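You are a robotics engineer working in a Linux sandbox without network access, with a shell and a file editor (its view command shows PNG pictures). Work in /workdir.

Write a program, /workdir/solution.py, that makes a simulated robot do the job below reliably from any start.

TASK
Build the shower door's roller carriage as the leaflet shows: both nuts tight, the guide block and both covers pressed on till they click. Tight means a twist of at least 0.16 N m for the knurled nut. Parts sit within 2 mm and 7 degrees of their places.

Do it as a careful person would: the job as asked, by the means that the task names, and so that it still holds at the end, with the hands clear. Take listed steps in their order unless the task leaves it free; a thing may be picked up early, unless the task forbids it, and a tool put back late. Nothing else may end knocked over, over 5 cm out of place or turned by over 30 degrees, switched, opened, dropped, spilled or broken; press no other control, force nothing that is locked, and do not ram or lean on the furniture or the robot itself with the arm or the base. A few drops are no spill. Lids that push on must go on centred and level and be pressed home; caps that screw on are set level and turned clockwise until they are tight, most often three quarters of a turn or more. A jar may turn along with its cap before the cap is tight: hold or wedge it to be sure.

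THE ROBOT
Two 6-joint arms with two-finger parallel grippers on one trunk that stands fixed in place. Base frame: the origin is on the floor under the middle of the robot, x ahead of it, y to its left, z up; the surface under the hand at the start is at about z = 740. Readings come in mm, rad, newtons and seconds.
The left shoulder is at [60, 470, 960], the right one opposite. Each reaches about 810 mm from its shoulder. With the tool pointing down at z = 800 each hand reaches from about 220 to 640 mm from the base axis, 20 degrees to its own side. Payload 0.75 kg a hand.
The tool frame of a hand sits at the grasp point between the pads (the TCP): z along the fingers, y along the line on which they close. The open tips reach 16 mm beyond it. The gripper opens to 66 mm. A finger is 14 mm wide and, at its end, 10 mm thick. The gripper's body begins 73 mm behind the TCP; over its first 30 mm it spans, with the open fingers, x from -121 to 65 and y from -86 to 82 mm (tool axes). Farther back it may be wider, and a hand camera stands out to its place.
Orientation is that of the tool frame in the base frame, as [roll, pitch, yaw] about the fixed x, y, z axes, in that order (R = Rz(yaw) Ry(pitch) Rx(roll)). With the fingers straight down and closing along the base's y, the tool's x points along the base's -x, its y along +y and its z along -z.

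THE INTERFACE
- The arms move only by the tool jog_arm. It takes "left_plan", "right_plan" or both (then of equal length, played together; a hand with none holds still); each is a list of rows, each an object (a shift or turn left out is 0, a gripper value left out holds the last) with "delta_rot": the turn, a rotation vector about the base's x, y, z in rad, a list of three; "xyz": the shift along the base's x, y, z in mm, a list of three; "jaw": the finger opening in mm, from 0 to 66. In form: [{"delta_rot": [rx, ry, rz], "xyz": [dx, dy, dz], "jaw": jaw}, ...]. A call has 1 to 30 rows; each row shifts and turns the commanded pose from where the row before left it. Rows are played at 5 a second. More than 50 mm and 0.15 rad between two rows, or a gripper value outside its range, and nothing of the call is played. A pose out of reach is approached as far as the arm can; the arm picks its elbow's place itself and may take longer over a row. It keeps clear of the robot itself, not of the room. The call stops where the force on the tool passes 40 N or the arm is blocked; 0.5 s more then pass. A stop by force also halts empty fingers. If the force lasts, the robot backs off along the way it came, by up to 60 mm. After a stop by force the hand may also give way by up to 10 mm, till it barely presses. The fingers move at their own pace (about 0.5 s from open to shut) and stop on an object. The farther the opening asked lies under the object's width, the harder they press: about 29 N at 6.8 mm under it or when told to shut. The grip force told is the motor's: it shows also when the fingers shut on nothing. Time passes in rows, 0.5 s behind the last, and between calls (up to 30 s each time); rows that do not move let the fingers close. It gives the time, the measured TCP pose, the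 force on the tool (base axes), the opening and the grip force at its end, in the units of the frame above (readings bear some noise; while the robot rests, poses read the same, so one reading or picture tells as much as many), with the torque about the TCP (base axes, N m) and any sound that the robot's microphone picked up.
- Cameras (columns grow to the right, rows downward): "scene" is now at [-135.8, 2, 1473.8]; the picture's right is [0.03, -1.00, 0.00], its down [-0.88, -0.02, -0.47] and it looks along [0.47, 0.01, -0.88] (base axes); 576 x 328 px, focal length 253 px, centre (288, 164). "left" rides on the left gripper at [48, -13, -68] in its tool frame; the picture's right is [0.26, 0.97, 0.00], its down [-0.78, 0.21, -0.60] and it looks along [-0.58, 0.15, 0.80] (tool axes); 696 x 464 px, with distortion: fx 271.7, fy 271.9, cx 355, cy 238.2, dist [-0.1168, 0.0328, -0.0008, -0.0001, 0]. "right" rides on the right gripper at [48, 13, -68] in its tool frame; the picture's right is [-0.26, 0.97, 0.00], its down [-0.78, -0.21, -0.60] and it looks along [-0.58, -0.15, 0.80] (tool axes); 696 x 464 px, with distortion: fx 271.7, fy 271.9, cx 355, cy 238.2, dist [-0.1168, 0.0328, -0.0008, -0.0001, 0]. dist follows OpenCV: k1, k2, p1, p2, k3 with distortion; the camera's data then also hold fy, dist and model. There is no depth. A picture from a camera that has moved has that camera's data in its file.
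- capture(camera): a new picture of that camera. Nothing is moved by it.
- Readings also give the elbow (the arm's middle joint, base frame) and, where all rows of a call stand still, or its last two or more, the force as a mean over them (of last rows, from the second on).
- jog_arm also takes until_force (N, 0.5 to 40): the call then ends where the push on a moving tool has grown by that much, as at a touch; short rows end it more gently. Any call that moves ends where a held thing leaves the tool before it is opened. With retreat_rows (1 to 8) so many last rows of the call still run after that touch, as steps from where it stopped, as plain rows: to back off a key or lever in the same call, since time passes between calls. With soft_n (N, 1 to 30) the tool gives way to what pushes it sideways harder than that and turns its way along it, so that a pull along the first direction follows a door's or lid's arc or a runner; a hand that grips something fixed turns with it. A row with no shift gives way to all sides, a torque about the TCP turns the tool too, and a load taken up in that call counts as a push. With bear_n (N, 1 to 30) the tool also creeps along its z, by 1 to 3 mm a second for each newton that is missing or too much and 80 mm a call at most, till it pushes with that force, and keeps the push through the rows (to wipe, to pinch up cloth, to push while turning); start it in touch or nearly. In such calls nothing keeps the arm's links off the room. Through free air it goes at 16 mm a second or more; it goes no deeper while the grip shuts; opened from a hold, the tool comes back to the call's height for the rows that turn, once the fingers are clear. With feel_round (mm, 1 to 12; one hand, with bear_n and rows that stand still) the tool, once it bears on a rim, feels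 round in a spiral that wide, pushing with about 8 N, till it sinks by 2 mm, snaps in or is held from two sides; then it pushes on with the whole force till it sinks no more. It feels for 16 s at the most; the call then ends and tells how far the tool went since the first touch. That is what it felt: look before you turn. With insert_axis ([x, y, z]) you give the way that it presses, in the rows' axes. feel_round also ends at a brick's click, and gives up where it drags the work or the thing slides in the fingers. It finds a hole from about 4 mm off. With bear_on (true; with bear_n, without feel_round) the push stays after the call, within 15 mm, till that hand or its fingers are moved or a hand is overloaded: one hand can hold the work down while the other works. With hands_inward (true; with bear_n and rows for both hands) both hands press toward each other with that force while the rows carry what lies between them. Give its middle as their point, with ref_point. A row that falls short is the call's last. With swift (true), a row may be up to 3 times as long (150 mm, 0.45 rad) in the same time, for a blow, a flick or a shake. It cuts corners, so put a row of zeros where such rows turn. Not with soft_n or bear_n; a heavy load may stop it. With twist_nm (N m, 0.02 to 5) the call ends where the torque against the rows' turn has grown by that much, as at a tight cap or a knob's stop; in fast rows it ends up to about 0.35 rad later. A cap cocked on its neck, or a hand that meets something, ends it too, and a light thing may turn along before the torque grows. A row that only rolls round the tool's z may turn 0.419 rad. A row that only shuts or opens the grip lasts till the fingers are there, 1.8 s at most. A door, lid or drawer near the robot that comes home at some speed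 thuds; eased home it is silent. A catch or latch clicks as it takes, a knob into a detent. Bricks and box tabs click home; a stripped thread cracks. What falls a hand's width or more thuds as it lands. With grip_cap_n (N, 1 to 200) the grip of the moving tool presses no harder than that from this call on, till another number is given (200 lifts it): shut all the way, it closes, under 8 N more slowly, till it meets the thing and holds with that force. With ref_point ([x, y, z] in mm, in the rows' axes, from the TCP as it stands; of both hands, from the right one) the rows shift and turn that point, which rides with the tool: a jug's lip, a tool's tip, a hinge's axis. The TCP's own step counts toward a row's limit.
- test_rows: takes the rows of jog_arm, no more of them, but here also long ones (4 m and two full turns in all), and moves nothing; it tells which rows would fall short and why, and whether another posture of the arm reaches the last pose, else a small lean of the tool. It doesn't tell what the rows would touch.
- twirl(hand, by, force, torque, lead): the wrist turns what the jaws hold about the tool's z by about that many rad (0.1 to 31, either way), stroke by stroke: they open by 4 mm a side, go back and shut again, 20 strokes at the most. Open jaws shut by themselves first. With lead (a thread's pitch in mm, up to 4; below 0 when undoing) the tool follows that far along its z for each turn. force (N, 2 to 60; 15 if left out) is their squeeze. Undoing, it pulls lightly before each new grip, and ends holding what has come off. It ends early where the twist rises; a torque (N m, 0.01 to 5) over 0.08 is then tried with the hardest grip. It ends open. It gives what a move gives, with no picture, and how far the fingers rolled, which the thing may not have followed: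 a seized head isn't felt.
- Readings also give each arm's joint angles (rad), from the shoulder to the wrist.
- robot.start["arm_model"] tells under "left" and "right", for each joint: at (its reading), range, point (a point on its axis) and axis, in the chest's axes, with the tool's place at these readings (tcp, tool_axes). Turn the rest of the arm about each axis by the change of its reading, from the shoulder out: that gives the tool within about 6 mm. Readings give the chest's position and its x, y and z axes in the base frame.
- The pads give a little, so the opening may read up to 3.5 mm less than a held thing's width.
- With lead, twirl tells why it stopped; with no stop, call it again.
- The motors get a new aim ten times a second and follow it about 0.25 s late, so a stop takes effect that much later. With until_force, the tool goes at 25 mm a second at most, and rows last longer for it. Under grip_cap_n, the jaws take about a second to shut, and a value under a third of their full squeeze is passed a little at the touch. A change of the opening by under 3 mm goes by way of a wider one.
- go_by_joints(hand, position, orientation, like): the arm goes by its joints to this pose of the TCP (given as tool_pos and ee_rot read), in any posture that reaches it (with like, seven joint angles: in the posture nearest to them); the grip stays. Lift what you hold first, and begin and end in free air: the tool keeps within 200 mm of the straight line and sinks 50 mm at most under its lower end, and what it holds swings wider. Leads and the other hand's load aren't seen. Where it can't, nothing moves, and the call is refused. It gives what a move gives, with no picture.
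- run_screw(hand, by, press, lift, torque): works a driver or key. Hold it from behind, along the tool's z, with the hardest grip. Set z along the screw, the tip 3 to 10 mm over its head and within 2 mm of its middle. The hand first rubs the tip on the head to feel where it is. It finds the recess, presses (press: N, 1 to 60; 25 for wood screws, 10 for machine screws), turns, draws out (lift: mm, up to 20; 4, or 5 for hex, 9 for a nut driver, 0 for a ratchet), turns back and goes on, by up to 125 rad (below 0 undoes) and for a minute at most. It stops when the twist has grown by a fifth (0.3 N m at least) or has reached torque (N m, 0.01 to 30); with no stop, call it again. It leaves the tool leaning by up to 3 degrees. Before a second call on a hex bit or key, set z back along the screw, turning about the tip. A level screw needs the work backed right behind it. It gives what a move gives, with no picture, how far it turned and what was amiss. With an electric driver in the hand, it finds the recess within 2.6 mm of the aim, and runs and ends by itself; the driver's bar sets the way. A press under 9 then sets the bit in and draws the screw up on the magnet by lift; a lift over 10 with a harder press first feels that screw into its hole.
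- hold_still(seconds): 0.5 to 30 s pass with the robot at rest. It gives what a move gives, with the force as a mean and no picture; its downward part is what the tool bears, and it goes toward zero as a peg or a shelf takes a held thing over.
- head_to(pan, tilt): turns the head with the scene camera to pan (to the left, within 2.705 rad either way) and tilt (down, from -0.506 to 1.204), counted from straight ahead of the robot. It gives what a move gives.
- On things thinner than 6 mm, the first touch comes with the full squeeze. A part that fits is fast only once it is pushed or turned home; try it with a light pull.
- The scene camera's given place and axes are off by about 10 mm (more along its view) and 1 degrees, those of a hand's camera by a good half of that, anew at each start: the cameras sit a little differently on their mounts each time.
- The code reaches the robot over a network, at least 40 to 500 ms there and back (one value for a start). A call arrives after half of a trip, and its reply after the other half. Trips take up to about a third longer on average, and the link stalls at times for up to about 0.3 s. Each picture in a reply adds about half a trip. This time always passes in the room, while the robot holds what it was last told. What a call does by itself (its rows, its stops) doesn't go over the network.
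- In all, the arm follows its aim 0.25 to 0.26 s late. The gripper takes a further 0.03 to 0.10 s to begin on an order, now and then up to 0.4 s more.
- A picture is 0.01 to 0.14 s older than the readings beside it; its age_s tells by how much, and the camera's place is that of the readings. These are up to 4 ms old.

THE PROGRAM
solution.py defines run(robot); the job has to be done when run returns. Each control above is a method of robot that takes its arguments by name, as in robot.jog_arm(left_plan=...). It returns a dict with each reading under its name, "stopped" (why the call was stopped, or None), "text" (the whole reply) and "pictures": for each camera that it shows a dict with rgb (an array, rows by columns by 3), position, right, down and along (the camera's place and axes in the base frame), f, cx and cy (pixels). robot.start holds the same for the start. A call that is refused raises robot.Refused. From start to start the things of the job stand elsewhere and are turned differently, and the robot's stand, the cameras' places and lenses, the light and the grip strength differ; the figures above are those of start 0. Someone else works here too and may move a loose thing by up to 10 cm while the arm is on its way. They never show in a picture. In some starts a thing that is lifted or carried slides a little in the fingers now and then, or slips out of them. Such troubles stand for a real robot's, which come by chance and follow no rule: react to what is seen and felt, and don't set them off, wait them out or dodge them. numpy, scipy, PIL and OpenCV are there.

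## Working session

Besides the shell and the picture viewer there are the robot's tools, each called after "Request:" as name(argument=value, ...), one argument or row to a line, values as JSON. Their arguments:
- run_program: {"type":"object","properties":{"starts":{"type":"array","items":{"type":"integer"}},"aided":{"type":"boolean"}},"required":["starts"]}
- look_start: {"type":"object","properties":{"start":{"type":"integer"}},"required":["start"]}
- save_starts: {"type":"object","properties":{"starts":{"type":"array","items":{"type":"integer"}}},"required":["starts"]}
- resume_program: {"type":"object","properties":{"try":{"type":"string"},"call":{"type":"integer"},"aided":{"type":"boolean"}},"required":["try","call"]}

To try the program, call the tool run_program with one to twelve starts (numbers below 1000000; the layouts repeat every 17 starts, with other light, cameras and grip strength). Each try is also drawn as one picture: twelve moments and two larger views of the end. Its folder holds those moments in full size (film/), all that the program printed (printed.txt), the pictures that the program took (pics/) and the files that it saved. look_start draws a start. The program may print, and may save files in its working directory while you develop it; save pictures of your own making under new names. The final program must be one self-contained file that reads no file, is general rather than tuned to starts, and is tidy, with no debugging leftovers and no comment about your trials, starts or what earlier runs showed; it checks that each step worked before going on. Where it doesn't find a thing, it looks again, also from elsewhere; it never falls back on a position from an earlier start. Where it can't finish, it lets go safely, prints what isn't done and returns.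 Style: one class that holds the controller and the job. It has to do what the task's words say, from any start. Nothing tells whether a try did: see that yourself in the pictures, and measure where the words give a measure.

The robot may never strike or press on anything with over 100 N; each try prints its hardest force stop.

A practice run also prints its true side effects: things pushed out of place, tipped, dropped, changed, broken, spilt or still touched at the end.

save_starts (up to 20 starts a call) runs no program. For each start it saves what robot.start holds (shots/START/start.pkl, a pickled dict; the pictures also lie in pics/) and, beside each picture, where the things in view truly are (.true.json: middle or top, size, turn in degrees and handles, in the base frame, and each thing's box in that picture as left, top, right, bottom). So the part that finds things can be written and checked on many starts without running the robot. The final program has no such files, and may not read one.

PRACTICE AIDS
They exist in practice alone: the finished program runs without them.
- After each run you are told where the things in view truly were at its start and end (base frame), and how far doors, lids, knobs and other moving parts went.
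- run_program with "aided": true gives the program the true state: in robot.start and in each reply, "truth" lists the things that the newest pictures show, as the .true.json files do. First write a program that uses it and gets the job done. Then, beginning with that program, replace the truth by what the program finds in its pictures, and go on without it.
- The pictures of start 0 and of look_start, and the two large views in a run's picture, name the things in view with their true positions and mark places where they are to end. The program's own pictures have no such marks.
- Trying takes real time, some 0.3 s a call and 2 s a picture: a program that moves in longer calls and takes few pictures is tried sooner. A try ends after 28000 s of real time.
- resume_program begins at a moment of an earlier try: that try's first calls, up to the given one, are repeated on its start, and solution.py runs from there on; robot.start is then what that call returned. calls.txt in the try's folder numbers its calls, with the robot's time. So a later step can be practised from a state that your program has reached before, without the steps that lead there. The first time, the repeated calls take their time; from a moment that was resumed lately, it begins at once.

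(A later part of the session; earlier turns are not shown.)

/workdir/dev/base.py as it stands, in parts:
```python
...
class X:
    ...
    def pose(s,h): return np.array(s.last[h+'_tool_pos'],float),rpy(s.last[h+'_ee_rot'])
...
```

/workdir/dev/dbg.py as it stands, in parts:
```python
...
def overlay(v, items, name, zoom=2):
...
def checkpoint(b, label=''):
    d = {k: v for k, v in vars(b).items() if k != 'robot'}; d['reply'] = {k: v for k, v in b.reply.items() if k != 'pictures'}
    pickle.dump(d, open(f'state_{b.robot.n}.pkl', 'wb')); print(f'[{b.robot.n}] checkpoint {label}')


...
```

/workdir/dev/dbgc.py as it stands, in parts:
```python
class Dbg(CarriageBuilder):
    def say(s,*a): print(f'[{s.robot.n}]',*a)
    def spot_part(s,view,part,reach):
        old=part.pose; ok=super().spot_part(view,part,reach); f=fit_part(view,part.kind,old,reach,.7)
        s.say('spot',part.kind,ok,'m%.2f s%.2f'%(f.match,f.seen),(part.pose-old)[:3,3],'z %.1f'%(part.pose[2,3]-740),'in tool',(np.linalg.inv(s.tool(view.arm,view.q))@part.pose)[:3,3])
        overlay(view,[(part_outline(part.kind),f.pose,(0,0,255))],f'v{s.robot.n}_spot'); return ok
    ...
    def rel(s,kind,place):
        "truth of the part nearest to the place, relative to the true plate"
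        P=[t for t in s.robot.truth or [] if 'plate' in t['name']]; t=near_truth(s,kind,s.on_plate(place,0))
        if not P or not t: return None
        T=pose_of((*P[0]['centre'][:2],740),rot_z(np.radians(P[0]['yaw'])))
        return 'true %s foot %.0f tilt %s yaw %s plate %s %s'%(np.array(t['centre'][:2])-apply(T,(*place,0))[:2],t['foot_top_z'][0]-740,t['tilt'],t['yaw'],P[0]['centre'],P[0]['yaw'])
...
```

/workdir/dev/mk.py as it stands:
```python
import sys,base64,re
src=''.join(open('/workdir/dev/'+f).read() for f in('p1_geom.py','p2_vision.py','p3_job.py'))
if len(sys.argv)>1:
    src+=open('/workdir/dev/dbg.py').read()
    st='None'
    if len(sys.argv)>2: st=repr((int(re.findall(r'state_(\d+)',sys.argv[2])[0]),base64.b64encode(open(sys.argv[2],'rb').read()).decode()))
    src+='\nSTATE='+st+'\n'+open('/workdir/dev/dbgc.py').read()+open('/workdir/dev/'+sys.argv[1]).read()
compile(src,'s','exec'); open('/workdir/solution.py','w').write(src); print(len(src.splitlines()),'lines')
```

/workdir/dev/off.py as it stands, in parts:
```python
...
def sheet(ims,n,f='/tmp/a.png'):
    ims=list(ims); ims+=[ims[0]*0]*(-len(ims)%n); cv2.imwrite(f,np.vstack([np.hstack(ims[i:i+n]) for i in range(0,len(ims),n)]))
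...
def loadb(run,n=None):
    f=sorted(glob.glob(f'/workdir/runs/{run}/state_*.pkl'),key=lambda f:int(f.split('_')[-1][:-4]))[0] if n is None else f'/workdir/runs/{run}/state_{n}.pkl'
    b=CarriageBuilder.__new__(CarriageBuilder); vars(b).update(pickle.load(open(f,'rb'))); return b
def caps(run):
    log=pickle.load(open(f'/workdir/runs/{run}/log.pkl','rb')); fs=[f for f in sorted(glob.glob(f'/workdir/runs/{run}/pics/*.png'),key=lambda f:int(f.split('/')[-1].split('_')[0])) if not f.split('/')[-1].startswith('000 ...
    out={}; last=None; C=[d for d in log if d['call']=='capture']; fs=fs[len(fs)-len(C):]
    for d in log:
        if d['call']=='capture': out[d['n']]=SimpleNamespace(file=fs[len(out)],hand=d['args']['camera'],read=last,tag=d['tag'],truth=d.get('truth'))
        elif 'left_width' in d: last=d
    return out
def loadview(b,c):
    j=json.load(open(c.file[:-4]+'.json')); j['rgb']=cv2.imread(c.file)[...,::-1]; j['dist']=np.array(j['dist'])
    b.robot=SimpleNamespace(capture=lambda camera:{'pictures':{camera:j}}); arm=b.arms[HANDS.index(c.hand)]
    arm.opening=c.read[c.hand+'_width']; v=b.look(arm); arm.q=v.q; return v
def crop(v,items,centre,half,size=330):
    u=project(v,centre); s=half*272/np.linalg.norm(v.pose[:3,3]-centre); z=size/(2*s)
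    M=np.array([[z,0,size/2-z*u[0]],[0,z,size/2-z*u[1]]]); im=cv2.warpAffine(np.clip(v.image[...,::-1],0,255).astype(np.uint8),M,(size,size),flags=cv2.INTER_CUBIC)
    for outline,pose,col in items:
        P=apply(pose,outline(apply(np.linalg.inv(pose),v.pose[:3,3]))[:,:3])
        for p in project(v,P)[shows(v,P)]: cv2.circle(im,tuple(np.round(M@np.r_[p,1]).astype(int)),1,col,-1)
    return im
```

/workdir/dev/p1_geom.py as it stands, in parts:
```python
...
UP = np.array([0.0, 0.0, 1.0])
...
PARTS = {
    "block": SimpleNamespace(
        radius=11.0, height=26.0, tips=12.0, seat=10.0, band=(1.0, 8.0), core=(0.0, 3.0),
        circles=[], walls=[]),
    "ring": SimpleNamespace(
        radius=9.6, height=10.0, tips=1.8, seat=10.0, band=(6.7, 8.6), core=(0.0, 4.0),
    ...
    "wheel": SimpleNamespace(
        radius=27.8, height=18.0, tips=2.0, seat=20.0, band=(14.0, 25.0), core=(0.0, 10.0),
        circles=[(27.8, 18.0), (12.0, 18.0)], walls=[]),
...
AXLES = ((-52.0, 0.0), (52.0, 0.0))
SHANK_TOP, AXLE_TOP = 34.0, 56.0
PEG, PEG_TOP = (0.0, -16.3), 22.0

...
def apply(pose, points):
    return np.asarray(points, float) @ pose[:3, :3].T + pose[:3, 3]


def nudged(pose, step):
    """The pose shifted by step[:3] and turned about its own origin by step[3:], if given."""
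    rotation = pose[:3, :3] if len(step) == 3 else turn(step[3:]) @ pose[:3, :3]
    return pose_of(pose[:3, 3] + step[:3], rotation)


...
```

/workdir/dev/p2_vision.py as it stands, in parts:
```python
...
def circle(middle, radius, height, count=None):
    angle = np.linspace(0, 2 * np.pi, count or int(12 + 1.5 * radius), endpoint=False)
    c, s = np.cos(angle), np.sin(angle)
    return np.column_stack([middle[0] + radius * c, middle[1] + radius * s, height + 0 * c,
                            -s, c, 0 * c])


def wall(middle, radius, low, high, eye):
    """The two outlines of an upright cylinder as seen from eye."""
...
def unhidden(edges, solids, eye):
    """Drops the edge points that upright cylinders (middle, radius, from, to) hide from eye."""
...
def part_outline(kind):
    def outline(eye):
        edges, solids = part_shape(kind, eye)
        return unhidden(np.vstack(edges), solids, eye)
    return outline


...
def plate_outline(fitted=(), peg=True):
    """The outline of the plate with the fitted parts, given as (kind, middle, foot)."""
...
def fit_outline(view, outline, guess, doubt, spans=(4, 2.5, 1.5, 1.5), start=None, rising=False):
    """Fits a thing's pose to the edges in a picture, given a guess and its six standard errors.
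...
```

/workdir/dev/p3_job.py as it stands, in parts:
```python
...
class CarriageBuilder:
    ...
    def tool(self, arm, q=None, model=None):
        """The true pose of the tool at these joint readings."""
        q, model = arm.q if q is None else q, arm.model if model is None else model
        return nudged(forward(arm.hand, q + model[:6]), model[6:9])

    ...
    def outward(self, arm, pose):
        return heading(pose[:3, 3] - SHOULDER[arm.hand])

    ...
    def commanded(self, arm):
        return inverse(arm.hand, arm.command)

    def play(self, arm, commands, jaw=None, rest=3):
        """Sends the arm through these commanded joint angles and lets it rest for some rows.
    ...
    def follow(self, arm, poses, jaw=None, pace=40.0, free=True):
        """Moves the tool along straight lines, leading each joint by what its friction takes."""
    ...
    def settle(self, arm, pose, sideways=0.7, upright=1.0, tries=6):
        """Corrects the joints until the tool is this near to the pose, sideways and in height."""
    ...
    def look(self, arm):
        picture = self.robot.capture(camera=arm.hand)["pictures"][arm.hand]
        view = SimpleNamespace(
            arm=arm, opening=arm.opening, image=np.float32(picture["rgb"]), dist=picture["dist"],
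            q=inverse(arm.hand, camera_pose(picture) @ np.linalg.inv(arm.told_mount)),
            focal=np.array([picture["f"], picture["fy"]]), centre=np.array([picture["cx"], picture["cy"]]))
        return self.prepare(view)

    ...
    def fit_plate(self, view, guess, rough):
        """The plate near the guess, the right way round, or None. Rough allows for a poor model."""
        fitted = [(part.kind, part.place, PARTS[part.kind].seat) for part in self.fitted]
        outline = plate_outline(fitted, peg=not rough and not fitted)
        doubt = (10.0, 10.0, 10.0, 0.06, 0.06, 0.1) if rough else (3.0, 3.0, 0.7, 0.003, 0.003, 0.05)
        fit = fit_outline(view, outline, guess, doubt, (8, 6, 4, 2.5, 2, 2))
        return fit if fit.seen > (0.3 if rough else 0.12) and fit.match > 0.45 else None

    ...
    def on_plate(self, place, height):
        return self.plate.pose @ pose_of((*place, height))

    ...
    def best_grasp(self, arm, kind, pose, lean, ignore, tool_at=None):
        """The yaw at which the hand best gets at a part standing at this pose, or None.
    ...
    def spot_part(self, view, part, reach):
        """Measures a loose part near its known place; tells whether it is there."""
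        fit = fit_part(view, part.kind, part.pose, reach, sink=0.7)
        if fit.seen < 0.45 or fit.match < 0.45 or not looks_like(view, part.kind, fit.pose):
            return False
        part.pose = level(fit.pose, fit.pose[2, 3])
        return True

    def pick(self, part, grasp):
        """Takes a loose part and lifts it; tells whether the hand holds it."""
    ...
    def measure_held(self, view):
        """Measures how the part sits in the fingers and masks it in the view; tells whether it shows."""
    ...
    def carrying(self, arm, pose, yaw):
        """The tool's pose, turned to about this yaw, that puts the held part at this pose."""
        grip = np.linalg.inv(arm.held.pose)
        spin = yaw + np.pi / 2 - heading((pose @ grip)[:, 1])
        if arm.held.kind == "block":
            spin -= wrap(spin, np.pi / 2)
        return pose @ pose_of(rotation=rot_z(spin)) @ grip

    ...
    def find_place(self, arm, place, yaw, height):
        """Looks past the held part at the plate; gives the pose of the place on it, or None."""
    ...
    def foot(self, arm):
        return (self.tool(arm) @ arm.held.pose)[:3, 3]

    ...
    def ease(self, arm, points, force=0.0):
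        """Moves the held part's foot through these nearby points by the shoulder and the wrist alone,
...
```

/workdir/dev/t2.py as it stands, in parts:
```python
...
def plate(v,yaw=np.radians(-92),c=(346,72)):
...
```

Request:
resume_program(
  try="014_start0",
  call=102,
  aided=true,
)

```text
start 0: the program ran to its end; ended at 312 s after 96 calls; force stops 1, the hardest at 40 N; side effects: none; picture: runs/016_start0/film.png
truly, at the start (base frame, mm): carriage plate middle [364.0, -115.0, 768.0], turned 159.0 degrees; spacer ring middle [535.0, -78.0, 745.0], turned 0.0 degrees; ball bearing middle [339.0, 60.0, 747.0], turned 34.0 degrees; grooved wheel middle [456.0, 8.0, 749.0], turned 159.0 degrees; spacer ring middle [489.0, -223.0, 745.0], turned 118.0 degrees; ball bearing middle [504.0, -126.0, 747.0], turned -66.0 degrees; grooved wheel middle [379.0, -244.0, 749.0], turned 125.0 degrees; knurled nut middle [473.0, 81.0, 747.0], turned -146.0 degrees; axle cover middle [463.0, 230.0, 750.0], turned -49.0 degrees; knurled nut middle [449.0, -333.0, 747.0], turned -120.0 degrees; axle cover middle [476.0, 139.0, 750.0], turned 166.0 degrees; guide block middle [359.0, -394.0, 753.0], turned -46.0 degrees
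truly, at the end (base frame, mm): carriage plate middle [364.0, -115.0, 768.0], turned 159.0 degrees; spacer ring middle [535.0, -78.0, 745.0], turned 0.0 degrees; ball bearing middle [315.0, -98.0, 767.0], turned 162.0 degrees; grooved wheel middle [456.0, 8.0, 749.0], turned 159.0 degrees; ball bearing middle [504.0, -126.0, 747.0], turned -66.0 degrees; grooved wheel middle [314.0, -98.0, 768.0], turned 116.0 degrees; knurled nut middle [473.0, 81.0, 747.0], turned -146.0 degrees; axle cover middle [463.0, 230.0, 750.0], turned -49.0 degrees; knurled nut middle [449.0, -333.0, 747.0], turned -120.0 degrees; axle cover middle [476.0, 139.0, 750.0], turned 166.0 degrees; guide block middle [369.0, -100.0, 763.0], turned -21.0 degrees
s [-1.18 -0.62 -5.5 ] off [-1.18 -0.62 -6.  ] F [1.3, 1.9, 5.0] true [-1.45 -2.64] foot 50 tilt 0 yaw 162.0 plate [364.0, -115.0, 768.0] 159.0
[168] enter True 2
[169]   press 2 off [ -1.31  -0.61 -14.07] F [2.7, 3.8, 2.8] w 28.1 true [-2.45 -2.64] foot 42 tilt 0 yaw 162.0 plate [364.0, -115.0, 768.0] 159.0
[170]   press 2 off [ -1.07  -0.73 -22.44] F [1.0, 3.4, 3.7] w 28.1 true [-2.45 -2.64] foot 34 tilt 0 yaw 162.0 plate [364.0, -115.0, 768.0] 159.0
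[171]   press 2 off [ -0.07  -0.13 -29.62] F [2.0, 3.0, 4.0] w 28.1 true [-1.45 -1.64] foot 27 tilt 0 yaw 162.0 plate [364.0, -115.0, 768.0] 159.0
[172]   press 2 off [ -0.09  -0.03 -36.52] F [3.4, 3.4, 6.6] w 28.1 true [-1.45 -1.64] foot 20 tilt 0 yaw 162.0 plate [364.0, -115.0, 768.0] 159.0
[173]   press 4 off [ -0.09  -0.03 -36.72] F [2.6, 4.0, 12.5] w 28.1 true [-1.45 -1.64] foot 20 tilt 0 yaw 162.0 plate [364.0, -115.0, 768.0] 159.0
[177] plate ('m0.74 s0.72', array([ 0.26,  0.59,  1.15,  0.21, -0.58,  0.77]))
[177] true [-1.45 -1.64] foot 20 tilt 0 yaw 162.0 plate [364.0, -115.0, 768.0] 159.0
[177] checkpoint after bearing
[179] spot wheel True m0.78 s1.00 [-0.26 -0.11  0.21] z 0.2 in tool [ 4.28  0.79 59.06]
[181] settle True 1 [0.68 2.36 0.81] -> [ 0.55  0.98 -0.08  0.07 -0.17  0.2 ]
[183] spot wheel True m0.69 s0.96 [-0.48 -0.01 -0.07] z 0.1 in tool [ 1.99  0.72 19.07]
[185] settle True 2 [ 0.13 -0.85  0.98] -> [-0.02  0.11 -0.1  -0.1  -0.16 -0.36]
[187] PICK wheel True
[189] held wheel True [ 2.58 -0.08 17.66] [ 0.09  0.11 -0.08  0.27 -0.62  0.04] w 55.3
[189] plate ('m0.65 s0.54', array([ 0.22,  1.17,  1.05,  0.25, -0.25,  0.91]))
[190] settle True 0 [-1.    0.43 -1.18] -> [-1.    0.43 -1.18  0.15  0.27 -0.27]
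[190] checkpoint hover wheel
[191]   ease 0.0 miss [ 0.25 -0.41 -0.18] off [ 0.25 -0.41  3.82] F [-1.2, -1.4, -1.3] 
[192]   ease 4.0 miss [-1.08 -0.84 -6.98] off [-1.08 -0.84 -7.48] F [2.2, 4.4, 4.3] true [-1.45 -2.64] foot 27 tilt 1 yaw 116.0 plate [364.0, -115.0, 768.0] 159.0
[192] enter True 2
[193]   press 2 off [ -1.31  -0.84 -16.18] F [1.6, 2.8, 8.3] w 55.3 true [-1.14 -0.79] foot 18 tilt 1 yaw 116.0 plate [364.0, -115.0, 768.0] 160.0
[194]   press 4 off [ -1.01  -0.67 -16.41] F [3.5, 5.7, 15.0] w 55.3 true [-1.14 -0.79] foot 18 tilt 1 yaw 116.0 plate [364.0, -115.0, 768.0] 160.0
[198] plate ('m0.55 s0.93', array([ 0.2 , -0.89,  0.06,  0.25, -0.6 , -0.9 ]))
[198] true [-1.45 -1.64] foot 19 tilt 0 yaw 116.0 plate [364.0, -115.0, 768.0] 159.0
[198] checkpoint after wheel
calls 198 cpu 2
```

```bash
cd /workdir; cat runs/016_start0/printed.txt | sed 's/ plate \[364.0, -115.0, 768.0\] 159.0//' | cut -c1-200
```

```text
[102] checkpoint hover block
[103]   ease 4.0 miss [-0.85  0.16 -0.86] off [-0.85  0.16 -1.36] F [-2.1, -2.9, 13.2] true [-1.84 -2.22] foot 22 tilt 1 yaw -20.0
[104]   ease 0.0 miss [-0.71 -0.   -0.47] off [-0.21 -0.    3.53] F [0.0, -0.6, -6.7] 
[105]   ease 4.0 miss [ 0.   0.8 -0.9] off [ 0.5  0.8 -1.4] F [-1.5, -1.4, 14.0] true [-0.84 -2.22] foot 22 tilt 1 yaw -20.0
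[106]   ease 0.0 miss [-1.6  -1.13 -1.32] off [-1.6  -2.13  2.68] F [0.6, 0.7, -7.1] 
[107]   ease 0.0 miss [-1.1  -0.36 -0.35] off [-1.1  -1.36  3.65] F [2.9, 2.2, -4.5] 
[108]   ease 0.0 miss [-0.9   0.46 -0.28] off [-0.9  -0.54  3.72] F [0.6, 1.0, -1.6] 
[109]   ease 4.0 miss [ 0.25  1.17 -0.7 ] off [ 0.25  0.17 -1.2 ] F [-3.4, -5.8, 12.0] true [-0.84 -2.22] foot 21 tilt 1 yaw -20.0
[110]   ease 0.0 miss [-0.95 -0.66 -0.38] off [-1.2  -2.16  3.62] F [-0.2, -1.0, -5.9] 
[111]   ease 0.0 miss [-0.06  1.33 -0.49] off [-0.31 -0.17  3.51] F [3.3, 4.8, -1.5] 
[112]   ease 0.0 miss [-0.4   0.53 -0.54] off [-0.65 -0.97  3.46] F [1.4, 0.8, -2.9] 
[113]   ease 4.0 miss [ 0.29  0.57 -0.62] off [ 0.04 -0.93 -1.12] F [-3.7, -5.2, 13.3] true [-1.84 -3.22] foot 21 tilt 2 yaw -20.0
[114]   ease 0.0 miss [ 0.27  0.4  -0.29] off [-0.73 -1.35  3.71] F [4.3, 5.2, -6.3] 
[115]   ease 4.0 miss [-0.23  0.67 -0.68] off [-1.23 -1.08 -1.18] F [-2.8, -6.3, 12.0] true [-2.84 -3.22] foot 21 tilt 2 yaw -20.0
[116]   ease 0.0 miss [1.11 1.57 1.84] off [1.36 3.57 5.84] F [8.0, 9.7, -5.0] 
[117]   ease 0.0 miss [-1.65 -0.4  -2.1 ] off [-1.4  1.6  1.9] F [-5.7, -7.8, 1.3] 
[118]   ease 0.0 miss [-2.04 -0.81 -0.73] off [-1.79  1.19  3.27] F [-0.4, -2.3, -5.8] 
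[119]   ease 4.0 miss [ 0.35  0.32 -4.92] off [ 0.6   2.32 -5.42] F [4.3, 4.1, 4.3] true [-0.84 -0.22] foot 17 tilt 2 yaw -21.0
[119] enter True 17
[120]   press 2 off [  0.26   2.28 -11.73] F [3.6, 4.3, 5.2] w 21.1 true [-0.84 -0.22] foot 11 tilt 0 yaw -21.0
[121] heard: snap
[121]   press 4 off [  1.16   2.34 -12.86] F [5.5, 7.5, 11.3] w 21.3 true [ 0.43 -0.32] foot 10 tilt 0 yaw -21.0 plate [364.0, -115.0, 768.0] 160.0
[122]   press 7 off [  1.06   2.34 -12.96] F [7.4, 8.4, 16.8] w 21.3 true [-0.57 -0.32] foot 10 tilt 0 yaw -21.0 plate [364.0, -115.0, 768.0] 160.0
[123]   press 10 off [  1.07   2.3  -13.18] F [4.9, 4.7, 23.6] w 21.3 true [-0.57 -0.32] foot 10 tilt 0 yaw -20.0 plate [364.0, -115.0, 768.0] 160.0
[124]   press 13 off [  0.96   2.35 -13.27] F [4.9, 8.4, 28.6] w 21.3 true [-0.57 -0.32] foot 10 tilt 0 yaw -20.0 plate [364.0, -115.0, 768.0] 160.0
[125]   press 16 off [  0.47   2.35 -13.67] F [5.5, 7.1, 34.7] w 21.3 true [-0.57 -0.32] foot 10 tilt 0 yaw -21.0 plate [364.0, -115.0, 768.0] 160.0
[126] STOPPED stopped in row 5 (right hand): the force on the tool passed its limit at 40 N (the readings are from after the stop); the commanded pose is now the measured one
[127]   press 20 off [  0.89   1.94 -13.17] F [0.1, -0.6, 8.1] w 21.2 true [-0.57 -0.32] foot 10 tilt 0 yaw -21.0 plate [364.0, -115.0, 768.0] 160.0
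[131] plate ('m0.74 s1.00', array([-0.51, -0.58,  0.21,  0.01, -0.21,  0.1 ]))
[131] true [-0.84 -0.22] foot 10 tilt 0 yaw -21.0
[131] checkpoint after block
[133] spot ring True m0.78 s1.00 [-1.65  0.89  2.62] z 2.6 in tool [ 4.46 -0.56 47.13]
[134] settle True 0 [ 0.65 -0.22  0.48] -> [ 0.65 -0.22  0.48 -0.   -0.01 -0.19]
[136] spot ring True m0.69 s1.00 [-0.47 -0.37 -0.19] z 2.4 in tool [ 2.6  -0.28 18.2 ]
[136] settle True 0 [-0.01  0.27  0.67] -> [-0.01  0.27  0.67  0.07  0.03  0.11]
[138] PICK ring True
[140] held ring True [ 2.57  0.03 17.95] [-0.64  0.65  0.    0.15 -0.2  -0.01] w 18.7
[140] plate ('m0.63 s1.00', array([ 0.35,  0.13, -0.78,  0.62, -0.38, -0.27]))
[141] settle True 0 [ 0.85  0.03 -0.69] -> [ 0.85  0.03 -0.69  0.32  0.02 -0.23]
[141] checkpoint hover ring
[142]   ease 4.0 miss [-1.83 -1.99 -7.75] off [-1.83 -1.99 -8.25] F [1.6, 1.2, 3.5] true [-1.45 -1.64] foot 44 tilt 1 yaw 144.0
[142] enter True 1
[143]   press 2 off [ -1.6   -3.18 -17.53] F [2.2, 3.8, 4.3] w 18.7 true [-0.45 -3.64] foot 35 tilt 1 yaw 144.0
[144]   press 2 off [ -1.65  -1.91 -25.39] F [1.4, 3.7, 4.5] w 18.7 true [-0.45 -1.64] foot 27 tilt 1 yaw 145.0
[145]   press 2 off [ -1.62  -1.94 -32.89] F [2.5, 4.2, 4.7] w 18.7 true [-0.45 -1.64] foot 20 tilt 1 yaw 145.0
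[146]   press 2 off [ -1.75  -1.94 -41.1 ] F [2.3, 4.0, 4.2] w 18.7 true [-0.45 -1.64] foot 12 tilt 1 yaw 145.0
[147]   press 2 off [ -1.44  -1.8  -43.12] F [1.7, 3.9, 17.0] w 18.7 true [-0.45 -1.64] foot 10 tilt 0 yaw 145.0
[148]   press 4 off [ -1.26  -1.71 -44.01] F [2.7, 3.9, 19.3] w 18.7 true [-0.45 -1.64] foot 10 tilt 0 yaw 145.0
[152] plate ('m0.63 s0.80', array([-0.02, -0.72, -0.11,  0.15, -0.53,  0.09]))
[152] true [-0.45 -1.64] foot 10 tilt 0 yaw 145.0
[152] checkpoint after ring
[154] spot bearing True m0.83 s1.00 [ 0.12  0.52 -0.19] z -0.2 in tool [ 8.63 -0.15 48.36]
[155] settle True 0 [-1.2  -0.81 -1.57] -> [-1.2  -0.81 -1.57 -0.51  0.32 -0.05]
[157] spot bearing True m0.80 s1.00 [ 0.03  0.22 -0.07] z -0.3 in tool [ 1.45 -2.39 22.45]
[159] settle True 2 [1.46 1.96 3.88] -> [ 0.04 -0.24 -0.41  0.03 -0.05  0.01]
[161] PICK bearing True
[163] held bearing True [ 3.33 -0.44 18.53] [ 0.3  -0.48 -0.06  0.07 -0.05 -0.  ] w 28.2
[163] plate ('m0.60 s0.90', array([-0.69, -0.84,  0.37,  0.05,  0.03,  0.26]))
[166] settle True 2 [-0.42  0.37  2.37] -> [-0.92  0.31 -0.4  -0.28 -0.06  0.11]
[166] checkpoint hover bearing
[167]   ease 0.0 miss [ 0.42 -0.46  0.8 ] off [ 0.42 -0.46  4.8 ] F [-1.3, -1.8, 1.9] 
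[168]   ease 4.0 miss [-1.18 -0.62 -5.5 ] off [-1.18 -0.62 -6.  ] F [1.3, 1.9, 5.0] true [-1.45 -2.64] foot 50 tilt 0 yaw 162.0
[168] enter True 2
[169]   press 2 off [ -1.31  -0.61 -14.07] F [2.7, 3.8, 2.8] w 28.1 true [-2.45 -2.64] foot 42 tilt 0 yaw 162.0
[170]   press 2 off [ -1.07  -0.73 -22.44] F [1.0, 3.4, 3.7] w 28.1 true [-2.45 -2.64] foot 34 tilt 0 yaw 162.0
[171]   press 2 off [ -0.07  -0.13 -29.62] F [2.0, 3.0, 4.0] w 28.1 true [-1.45 -1.64] foot 27 tilt 0 yaw 162.0
[172]   press 2 off [ -0.09  -0.03 -36.52] F [3.4, 3.4, 6.6] w 28.1 true [-1.45 -1.64] foot 20 tilt 0 yaw 162.0
[173]   press 4 off [ -0.09  -0.03 -36.72] F [2.6, 4.0, 12.5] w 28.1 true [-1.45 -1.64] foot 20 tilt 0 yaw 162.0
[177] plate ('m0.74 s0.72', array([ 0.26,  0.59,  1.15,  0.21, -0.58,  0.77]))
[177] true [-1.45 -1.64] foot 20 tilt 0 yaw 162.0
[177] checkpoint after bearing
[179] spot wheel True m0.78 s1.00 [-0.26 -0.11  0.21] z 0.2 in tool [ 4.28  0.79 59.06]
[181] settle True 1 [0.68 2.36 0.81] -> [ 0.55  0.98 -0.08  0.07 -0.17  0.2 ]
[183] spot wheel True m0.69 s0.96 [-0.48 -0.01 -0.07] z 0.1 in tool [ 1.99  0.72 19.07]
[185] settle True 2 [ 0.13 -0.85  0.98] -> [-0.02  0.11 -0.1  -0.1  -0.16 -0.36]
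[187] PICK wheel True
[189] held wheel True [ 2.58 -0.08 17.66] [ 0.09  0.11 -0.08  0.27 -0.62  0.04] w 55.3
[189] plate ('m0.65 s0.54', array([ 0.22,  1.17,  1.05,  0.25, -0.25,  0.91]))
[190] settle True 0 [-1.    0.43 -1.18] -> [-1.    0.43 -1.18  0.15  0.27 -0.27]
[190] checkpoint hover wheel
[191]   ease 0.0 miss [ 0.25 -0.41 -0.18] off [ 0.25 -0.41  3.82] F [-1.2, -1.4, -1.3] 
[192]   ease 4.0 miss [-1.08 -0.84 -6.98] off [-1.08 -0.84 -7.48] F [2.2, 4.4, 4.3] true [-1.45 -2.64] foot 27 tilt 1 yaw 116.0
[192] enter True 2
[193]   press 2 off [ -1.31  -0.84 -16.18] F [1.6, 2.8, 8.3] w 55.3 true [-1.14 -0.79] foot 18 tilt 1 yaw 116.0 plate [364.0, -115.0, 768.0] 160.0
[194]   press 4 off [ -1.01  -0.67 -16.41] F [3.5, 5.7, 15.0] w 55.3 true [-1.14 -0.79] foot 18 tilt 1 yaw 116.0 plate [364.0, -115.0, 768.0] 160.0
[198] plate ('m0.55 s0.93', array([ 0.2 , -0.89,  0.06,  0.25, -0.6 , -0.9 ]))
[198] true [-1.45 -1.64] foot 19 tilt 0 yaw 116.0
[198] checkpoint after wheel
calls 198 cpu 2
```

```bash
cd /workdir/dev; export OMP_NUM_THREADS=1; cat > /tmp/x.py <<'E'
exec(open('/workdir/dev/off.py').read())
b=loadb('014_start0',102); C=caps('014_start0'); v=loadview(b,C[98]); arm=b.arms[1]; T=b.tool(arm,v.q); v.free[:]=1
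ims=[crop(v,[(part_outline('block'),T@arm.held.pose,(0,0,255))],apply(T@arm.held.pose,(0,0,13)),24,500)]
f=fit_outline(v,plate_outline(),b.plate.pose,(3,3,.7,.003,.003,.05),(3,2,2))
for p in ((*PEG,18),(*AXLES[1],34)): ims.append(crop(v,[(plate_outline(),f.pose,(0,0,255))],apply(f.pose,p),18,500))
C=caps('016_start0')
for n,k,pl in ((131,'block',PEG),(177,'bearing',AXLES[1]),(198,'wheel',AXLES[1])):
    b=loadb('016_start0',n); v=loadview(b,C[n]); fitted=[(p.kind,p.place,PARTS[p.kind].seat) for p in b.fitted]
    o=plate_outline(fitted,False); f=fit_outline(v,o,b.plate.pose,(3,3,.7,.003,.003,.05),(6,3,2,2))
    ims.append(crop(v,[(o,f.pose,(0,0,255))],apply(f.pose,(*pl,30)),38,500))
sheet(ims,3)
E
python3 /tmp/x.py
```

```text
(no output)
```

View /tmp/a.png

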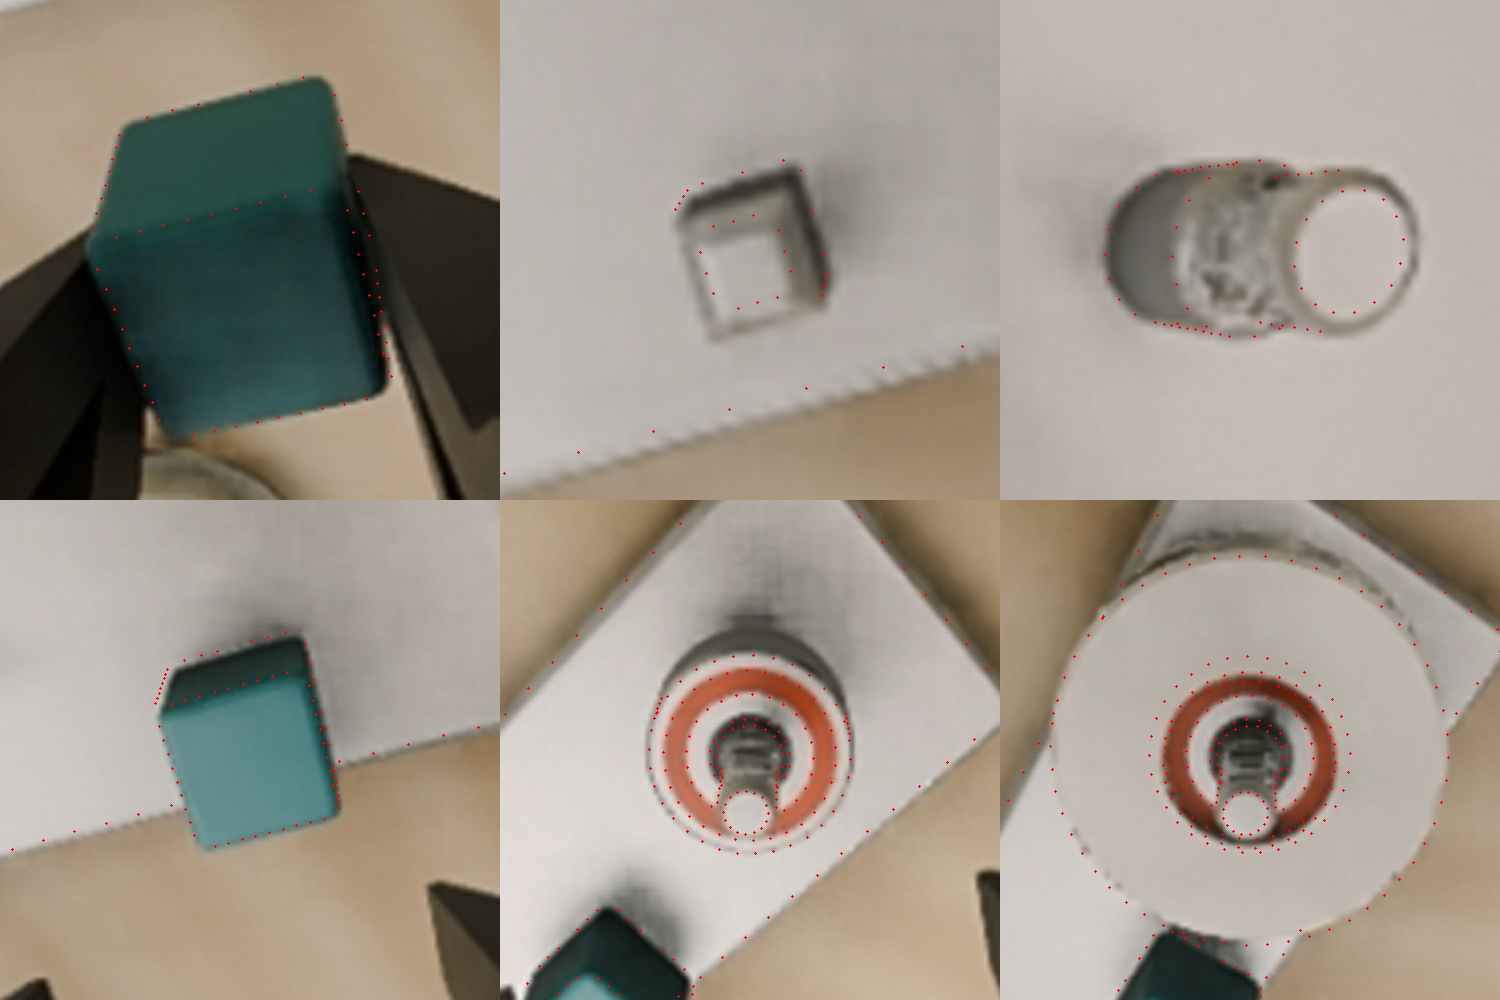

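```bash
cd /workdir/dev; export OMP_NUM_THREADS=1; ls ../runs; cat > /tmp/x.py <<'E'
exec(open('/workdir/dev/off.py').read())
def axle_outline(a):
    a=np.array(a)
    def o(eye):
        e=[wall(a,4.75,10,34,eye),circle(a,4.75,10),circle(a,4.75,34),wall(a,3.75,38,56,eye),circle(a,2.8,56)]
        return unhidden(np.vstack(e),[(a,4.75,10,34),(a,3.75,34,56)],eye)
    return o
R=[]
for run in sorted(glob.glob('/workdir/runs/009_*')):
    run=run.split('/')[-1]
    try: b=loadb(run); C=caps(run)
    except Exception as e: print(run,e); continue
    for n,c in C.items():
        if n<27: continue
        v=loadview(b,c); f=fit_outline(v,plate_outline((),False),b.plate.pose,(3,3,.5,.003,.003,.02),(4,3,2,2))
        if f.match<.6 or f.seen<.8: continue
        row=[]
        for o in (peg_outline,axle_outline(AXLES[0]),axle_outline(AXLES[1])):
            g=fit_outline(v,o,f.pose,(2,2,.01,1e-4,1e-4,1e-4),(2.5,2,1.5,1.5)); row+=[*(np.linalg.inv(f.pose)@g.pose)[:2,3],g.match]
        R.append(row+[f.pose[2,3]-740])
    print(run,len(R))
R=np.array(R); print(np.median(R,0)); print(R.std(0))
E
python3 /tmp/x.py
```

```text
002_start1
003_start1
004_start1
004_start11
005_start1
006_start1
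007_start0
007_start1
007_start12
007_start5
008_start1
008_start3
008_start8
009_start0
009_start10
010_start10
011_start10
012_start10
013_start10
014_start0
015_start0
016_start0
009_start0 10
009_start10 23
[-0.01 -0.42  0.88 -0.05  0.17  0.88  0.06  0.17  0.86  0.14]
[0.25 0.26 0.07 0.14 0.13 0.07 0.14 0.15 0.06 0.41]
```

```bash
cd /workdir/dev
sed -i 's/PEG, PEG_TOP = (0.0, -16.3)/PEG, PEG_TOP = (0.0, -16.9)/; s/tips=2.0, seat=20.0/tips=2.0, seat=18.0/' p1_geom.py; sed -i 's/part.pose, reach, sink=0.7)/level(part.pose), reach, sink=0.03)/' p3_job.py; sed -i 's/f=fit_part(view,part.kind,old,reach,.7)/f=fit_part(view,part.kind,level(old),reach,.03)/' dbgc.py
cat > e8.py <<'E'
def main(b):
    arm=b.arms[1]; kind,place,top='nut',AXLES[1],56
    P=PARTS[kind]; seat=b.on_plate(place,P.seat); b.place=place
    opts=[(p,g) for p in b.loose if p.kind==kind and p.evidence>.5 for g in [b.best_grasp(arm,kind,p.pose,0.,p)] if g]
    p,g=opts[0]; b.say('PICK',kind,b.pick(p,g))
    yaw=b.outward(arm,seat)+1.2
    target=b.find_place(arm,place,yaw,AXLE_TOP+22)
    at=lambda z:b.carrying(arm,nudged(target,z*UP),yaw)
    b.follow(arm,[at(AXLE_TOP+10),at(top+5)],pace=10); b.settle(arm,at(top+5),1.5,2,3)
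    v=b.look(arm); b.measure_held(v); b.fit_plate(v,b.plate.pose,False)
    b.T=(target,yaw); checkpoint(b,'hover '+kind)
    b.mouth=m=target[:3,3]+top*UP
    for i in range(3):
        b.ease(arm,[m+4*UP])
        if np.hypot(*(b.foot(arm)-m)[:2])<.7: break
    b.ease(arm,[m+3*UP,m+UP,m-.5*UP],4); checkpoint(b,'touch')
    for i in range(6):
        u=b.commanded(arm); U=[u+[0,0,0,0,0,.1*k] for k in range(1,7)]
        b.play(arm,U); b.say('turn q6 %.2f lag %.3f'%(arm.q[5],b.commanded(arm)[5]-arm.q[5]),b.foot(arm)-m,b.reply['right_contact_force'],b.reply['right_moment'],arm.opening,b.rel(kind,place))
    checkpoint(b,'turned'); overlay(b.look(arm),[],'turned')
E
python3 mk.py e8.py ../runs/016_start0/state_198.pkl
```

```text
1305 lines
```

Request:
resume_program(
  try="016_start0",
  call=198,
  aided=true,
)

```text
start 0: the program ran to its end; ended at 348 s after 20 calls; force stops 0; side effects: dc nut1 is still touched; picture: runs/017_start0/film.png
truly, at the start (base frame, mm): carriage plate middle [364.0, -115.0, 768.0], turned 159.0 degrees; spacer ring middle [535.0, -78.0, 745.0], turned 0.0 degrees; ball bearing middle [339.0, 60.0, 747.0], turned 34.0 degrees; grooved wheel middle [456.0, 8.0, 749.0], turned 159.0 degrees; spacer ring middle [489.0, -223.0, 745.0], turned 118.0 degrees; ball bearing middle [504.0, -126.0, 747.0], turned -66.0 degrees; grooved wheel middle [379.0, -244.0, 749.0], turned 125.0 degrees; knurled nut middle [473.0, 81.0, 747.0], turned -146.0 degrees; axle cover middle [463.0, 230.0, 750.0], turned -49.0 degrees; knurled nut middle [449.0, -333.0, 747.0], turned -120.0 degrees; axle cover middle [476.0, 139.0, 750.0], turned 166.0 degrees; guide block middle [359.0, -394.0, 753.0], turned -46.0 degrees
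truly, at the end (base frame, mm): carriage plate middle [362.0, -117.0, 768.0], turned 161.0 degrees; ball bearing middle [313.0, -100.0, 767.0], turned 165.0 degrees; grooved wheel middle [456.0, 8.0, 749.0], turned 159.0 degrees; ball bearing middle [504.0, -126.0, 747.0], turned -66.0 degrees; grooved wheel middle [313.0, -101.0, 768.0], turned 117.0 degrees; knurled nut middle [473.0, 81.0, 747.0], turned -146.0 degrees; axle cover middle [463.0, 230.0, 750.0], turned -49.0 degrees; knurled nut middle [313.0, -101.0, 793.0], turned 139.0 degrees; axle cover middle [476.0, 139.0, 750.0], turned 166.0 degrees; guide block middle [368.0, -102.0, 763.0], turned -19.0 degrees
[200] spot nut True m0.91 s1.00 [ 0.01  0.91 -0.  ] z -0.0 in tool [ 0.12  0.19 54.64]
[201] settle True 0 [-0.52 -0.67 -0.89] -> [-0.52 -0.67 -0.89  0.   -0.13  0.25]
[203] spot nut True m0.90 s1.00 [-0.16 -0.29 -0.  ] z -0.0 in tool [ 0.52  0.1  22.35]
[203] settle True 0 [-0.35  0.07  0.53] -> [-0.35  0.07  0.53 -0.26 -0.1   0.24]
[205] PICK nut True
[207] held nut True [ 0.51 -0.49 22.33] [-0.64 -0.06  0.    0.01  0.14 -0.01] w 26.9
[207] plate ('m0.68 s0.74', array([-0.56, -1.07,  0.7 , -0.1 ,  0.16, -0.3 ]))
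[208] settle True 0 [ 1.05  0.05 -0.6 ] -> [ 1.05  0.05 -0.6   0.14  0.08  0.03]
[209] held nut True [ 0.56 -0.52 22.31] [ 0.05 -0.04 -0.02  0.05  0.11 -0.01] w 26.9
[209] plate ('m0.58 s0.56', array([ 0.21,  0.19, -0.09,  0.28, -0.42, -0.8 ]))
[209] checkpoint hover nut
[210]   ease 0.0 miss [-0.24  0.34  0.42] off [-0.24  0.34  4.42] F [3.5, 4.9, -1.8] 
[211]   ease 4 miss [ 0.38  0.76 -2.38] off [ 0.38  0.76 -2.88] F [-0.5, 1.5, 8.5] true [-0.45 -2.64] foot 54 tilt 0 yaw -15.0 plate [364.0, -115.0, 768.0] 159.0
[211] checkpoint touch
[212] turn q6 -0.61 lag 0.011 [-0.81 -0.9  -7.79] [-0.2, -0.4, 2.7] [0.15, -0.18, 0.08] 26.9 true [-1.14 -1.79] foot 49 tilt 0 yaw -49.0 plate [363.0, -116.0, 768.0] 160.0
[213] turn q6 -0.01 lag 0.006 [-1.1  -1.62 -8.36] [1.0, 0.4, 3.1] [0.13, -0.19, 0.08] 26.9 true [-0.83  0.07] foot 49 tilt 1 yaw -84.0 plate [363.0, -117.0, 768.0] 161.0
[214] turn q6 0.59 lag 0.005 [-1.17 -1.98 -8.95] [2.4, 3.2, 3.3] [-0.01, 0.06, -0.02] 26.9 true [-0.83 -0.93] foot 48 tilt 1 yaw -118.0 plate [363.0, -117.0, 768.0] 161.0
[215] turn q6 1.20 lag 0.003 [-1.83 -2.79 -9.39] [-0.1, 1.1, 1.6] [0.23, -0.13, 0.03] 26.9 true [ 0.17 -0.93] foot 48 tilt 1 yaw -153.0 plate [362.0, -117.0, 768.0] 161.0
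[216] turn q6 1.79 lag 0.008 [ -2.11  -2.93 -10.39] [3.8, 3.9, 3.2] [-0.24, 0.19, -0.01] 26.9 true [-0.83 -0.93] foot 47 tilt 1 yaw 173.0 plate [362.0, -117.0, 768.0] 161.0
[217] turn q6 2.39 lag 0.010 [ -2.39  -2.85 -10.86] [-1.9, -2.7, 1.5] [0.03, -0.13, 0.09] 26.9 true [ 0.17 -0.93] foot 46 tilt 1 yaw 139.0 plate [362.0, -117.0, 768.0] 161.0
[217] checkpoint turned
calls 218 cpu 1
```

```bash
cd /workdir; cat runs/017_start0/printed.txt | sed 's/ plate \[364.0, -115.0, 768.0\] 159.0//' | cut -c1-200 | head -16
```

```text
[200] spot nut True m0.91 s1.00 [ 0.01  0.91 -0.  ] z -0.0 in tool [ 0.12  0.19 54.64]
[201] settle True 0 [-0.52 -0.67 -0.89] -> [-0.52 -0.67 -0.89  0.   -0.13  0.25]
[203] spot nut True m0.90 s1.00 [-0.16 -0.29 -0.  ] z -0.0 in tool [ 0.52  0.1  22.35]
[203] settle True 0 [-0.35  0.07  0.53] -> [-0.35  0.07  0.53 -0.26 -0.1   0.24]
[205] PICK nut True
[207] held nut True [ 0.51 -0.49 22.33] [-0.64 -0.06  0.    0.01  0.14 -0.01] w 26.9
[207] plate ('m0.68 s0.74', array([-0.56, -1.07,  0.7 , -0.1 ,  0.16, -0.3 ]))
[208] settle True 0 [ 1.05  0.05 -0.6 ] -> [ 1.05  0.05 -0.6   0.14  0.08  0.03]
[209] held nut True [ 0.56 -0.52 22.31] [ 0.05 -0.04 -0.02  0.05  0.11 -0.01] w 26.9
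[209] plate ('m0.58 s0.56', array([ 0.21,  0.19, -0.09,  0.28, -0.42, -0.8 ]))
[209] checkpoint hover nut
[210]   ease 0.0 miss [-0.24  0.34  0.42] off [-0.24  0.34  4.42] F [3.5, 4.9, -1.8] 
[211]   ease 4 miss [ 0.38  0.76 -2.38] off [ 0.38  0.76 -2.88] F [-0.5, 1.5, 8.5] true [-0.45 -2.64] foot 54 tilt 0 yaw -15.0
[211] checkpoint touch
[212] turn q6 -0.61 lag 0.011 [-0.81 -0.9  -7.79] [-0.2, -0.4, 2.7] [0.15, -0.18, 0.08] 26.9 true [-1.14 -1.79] foot 49 tilt 0 yaw -49.0 plate [363.0, -116.0, 768.0] 160.0
[213] turn q6 -0.01 lag 0.006 [-1.1  -1.62 -8.36] [1.0, 0.4, 3.1] [0.13, -0.19, 0.08] 26.9 true [-0.83  0.07] foot 49 tilt 1 yaw -84.0 plate [363.0, -117.0, 768.0] 161.0
```

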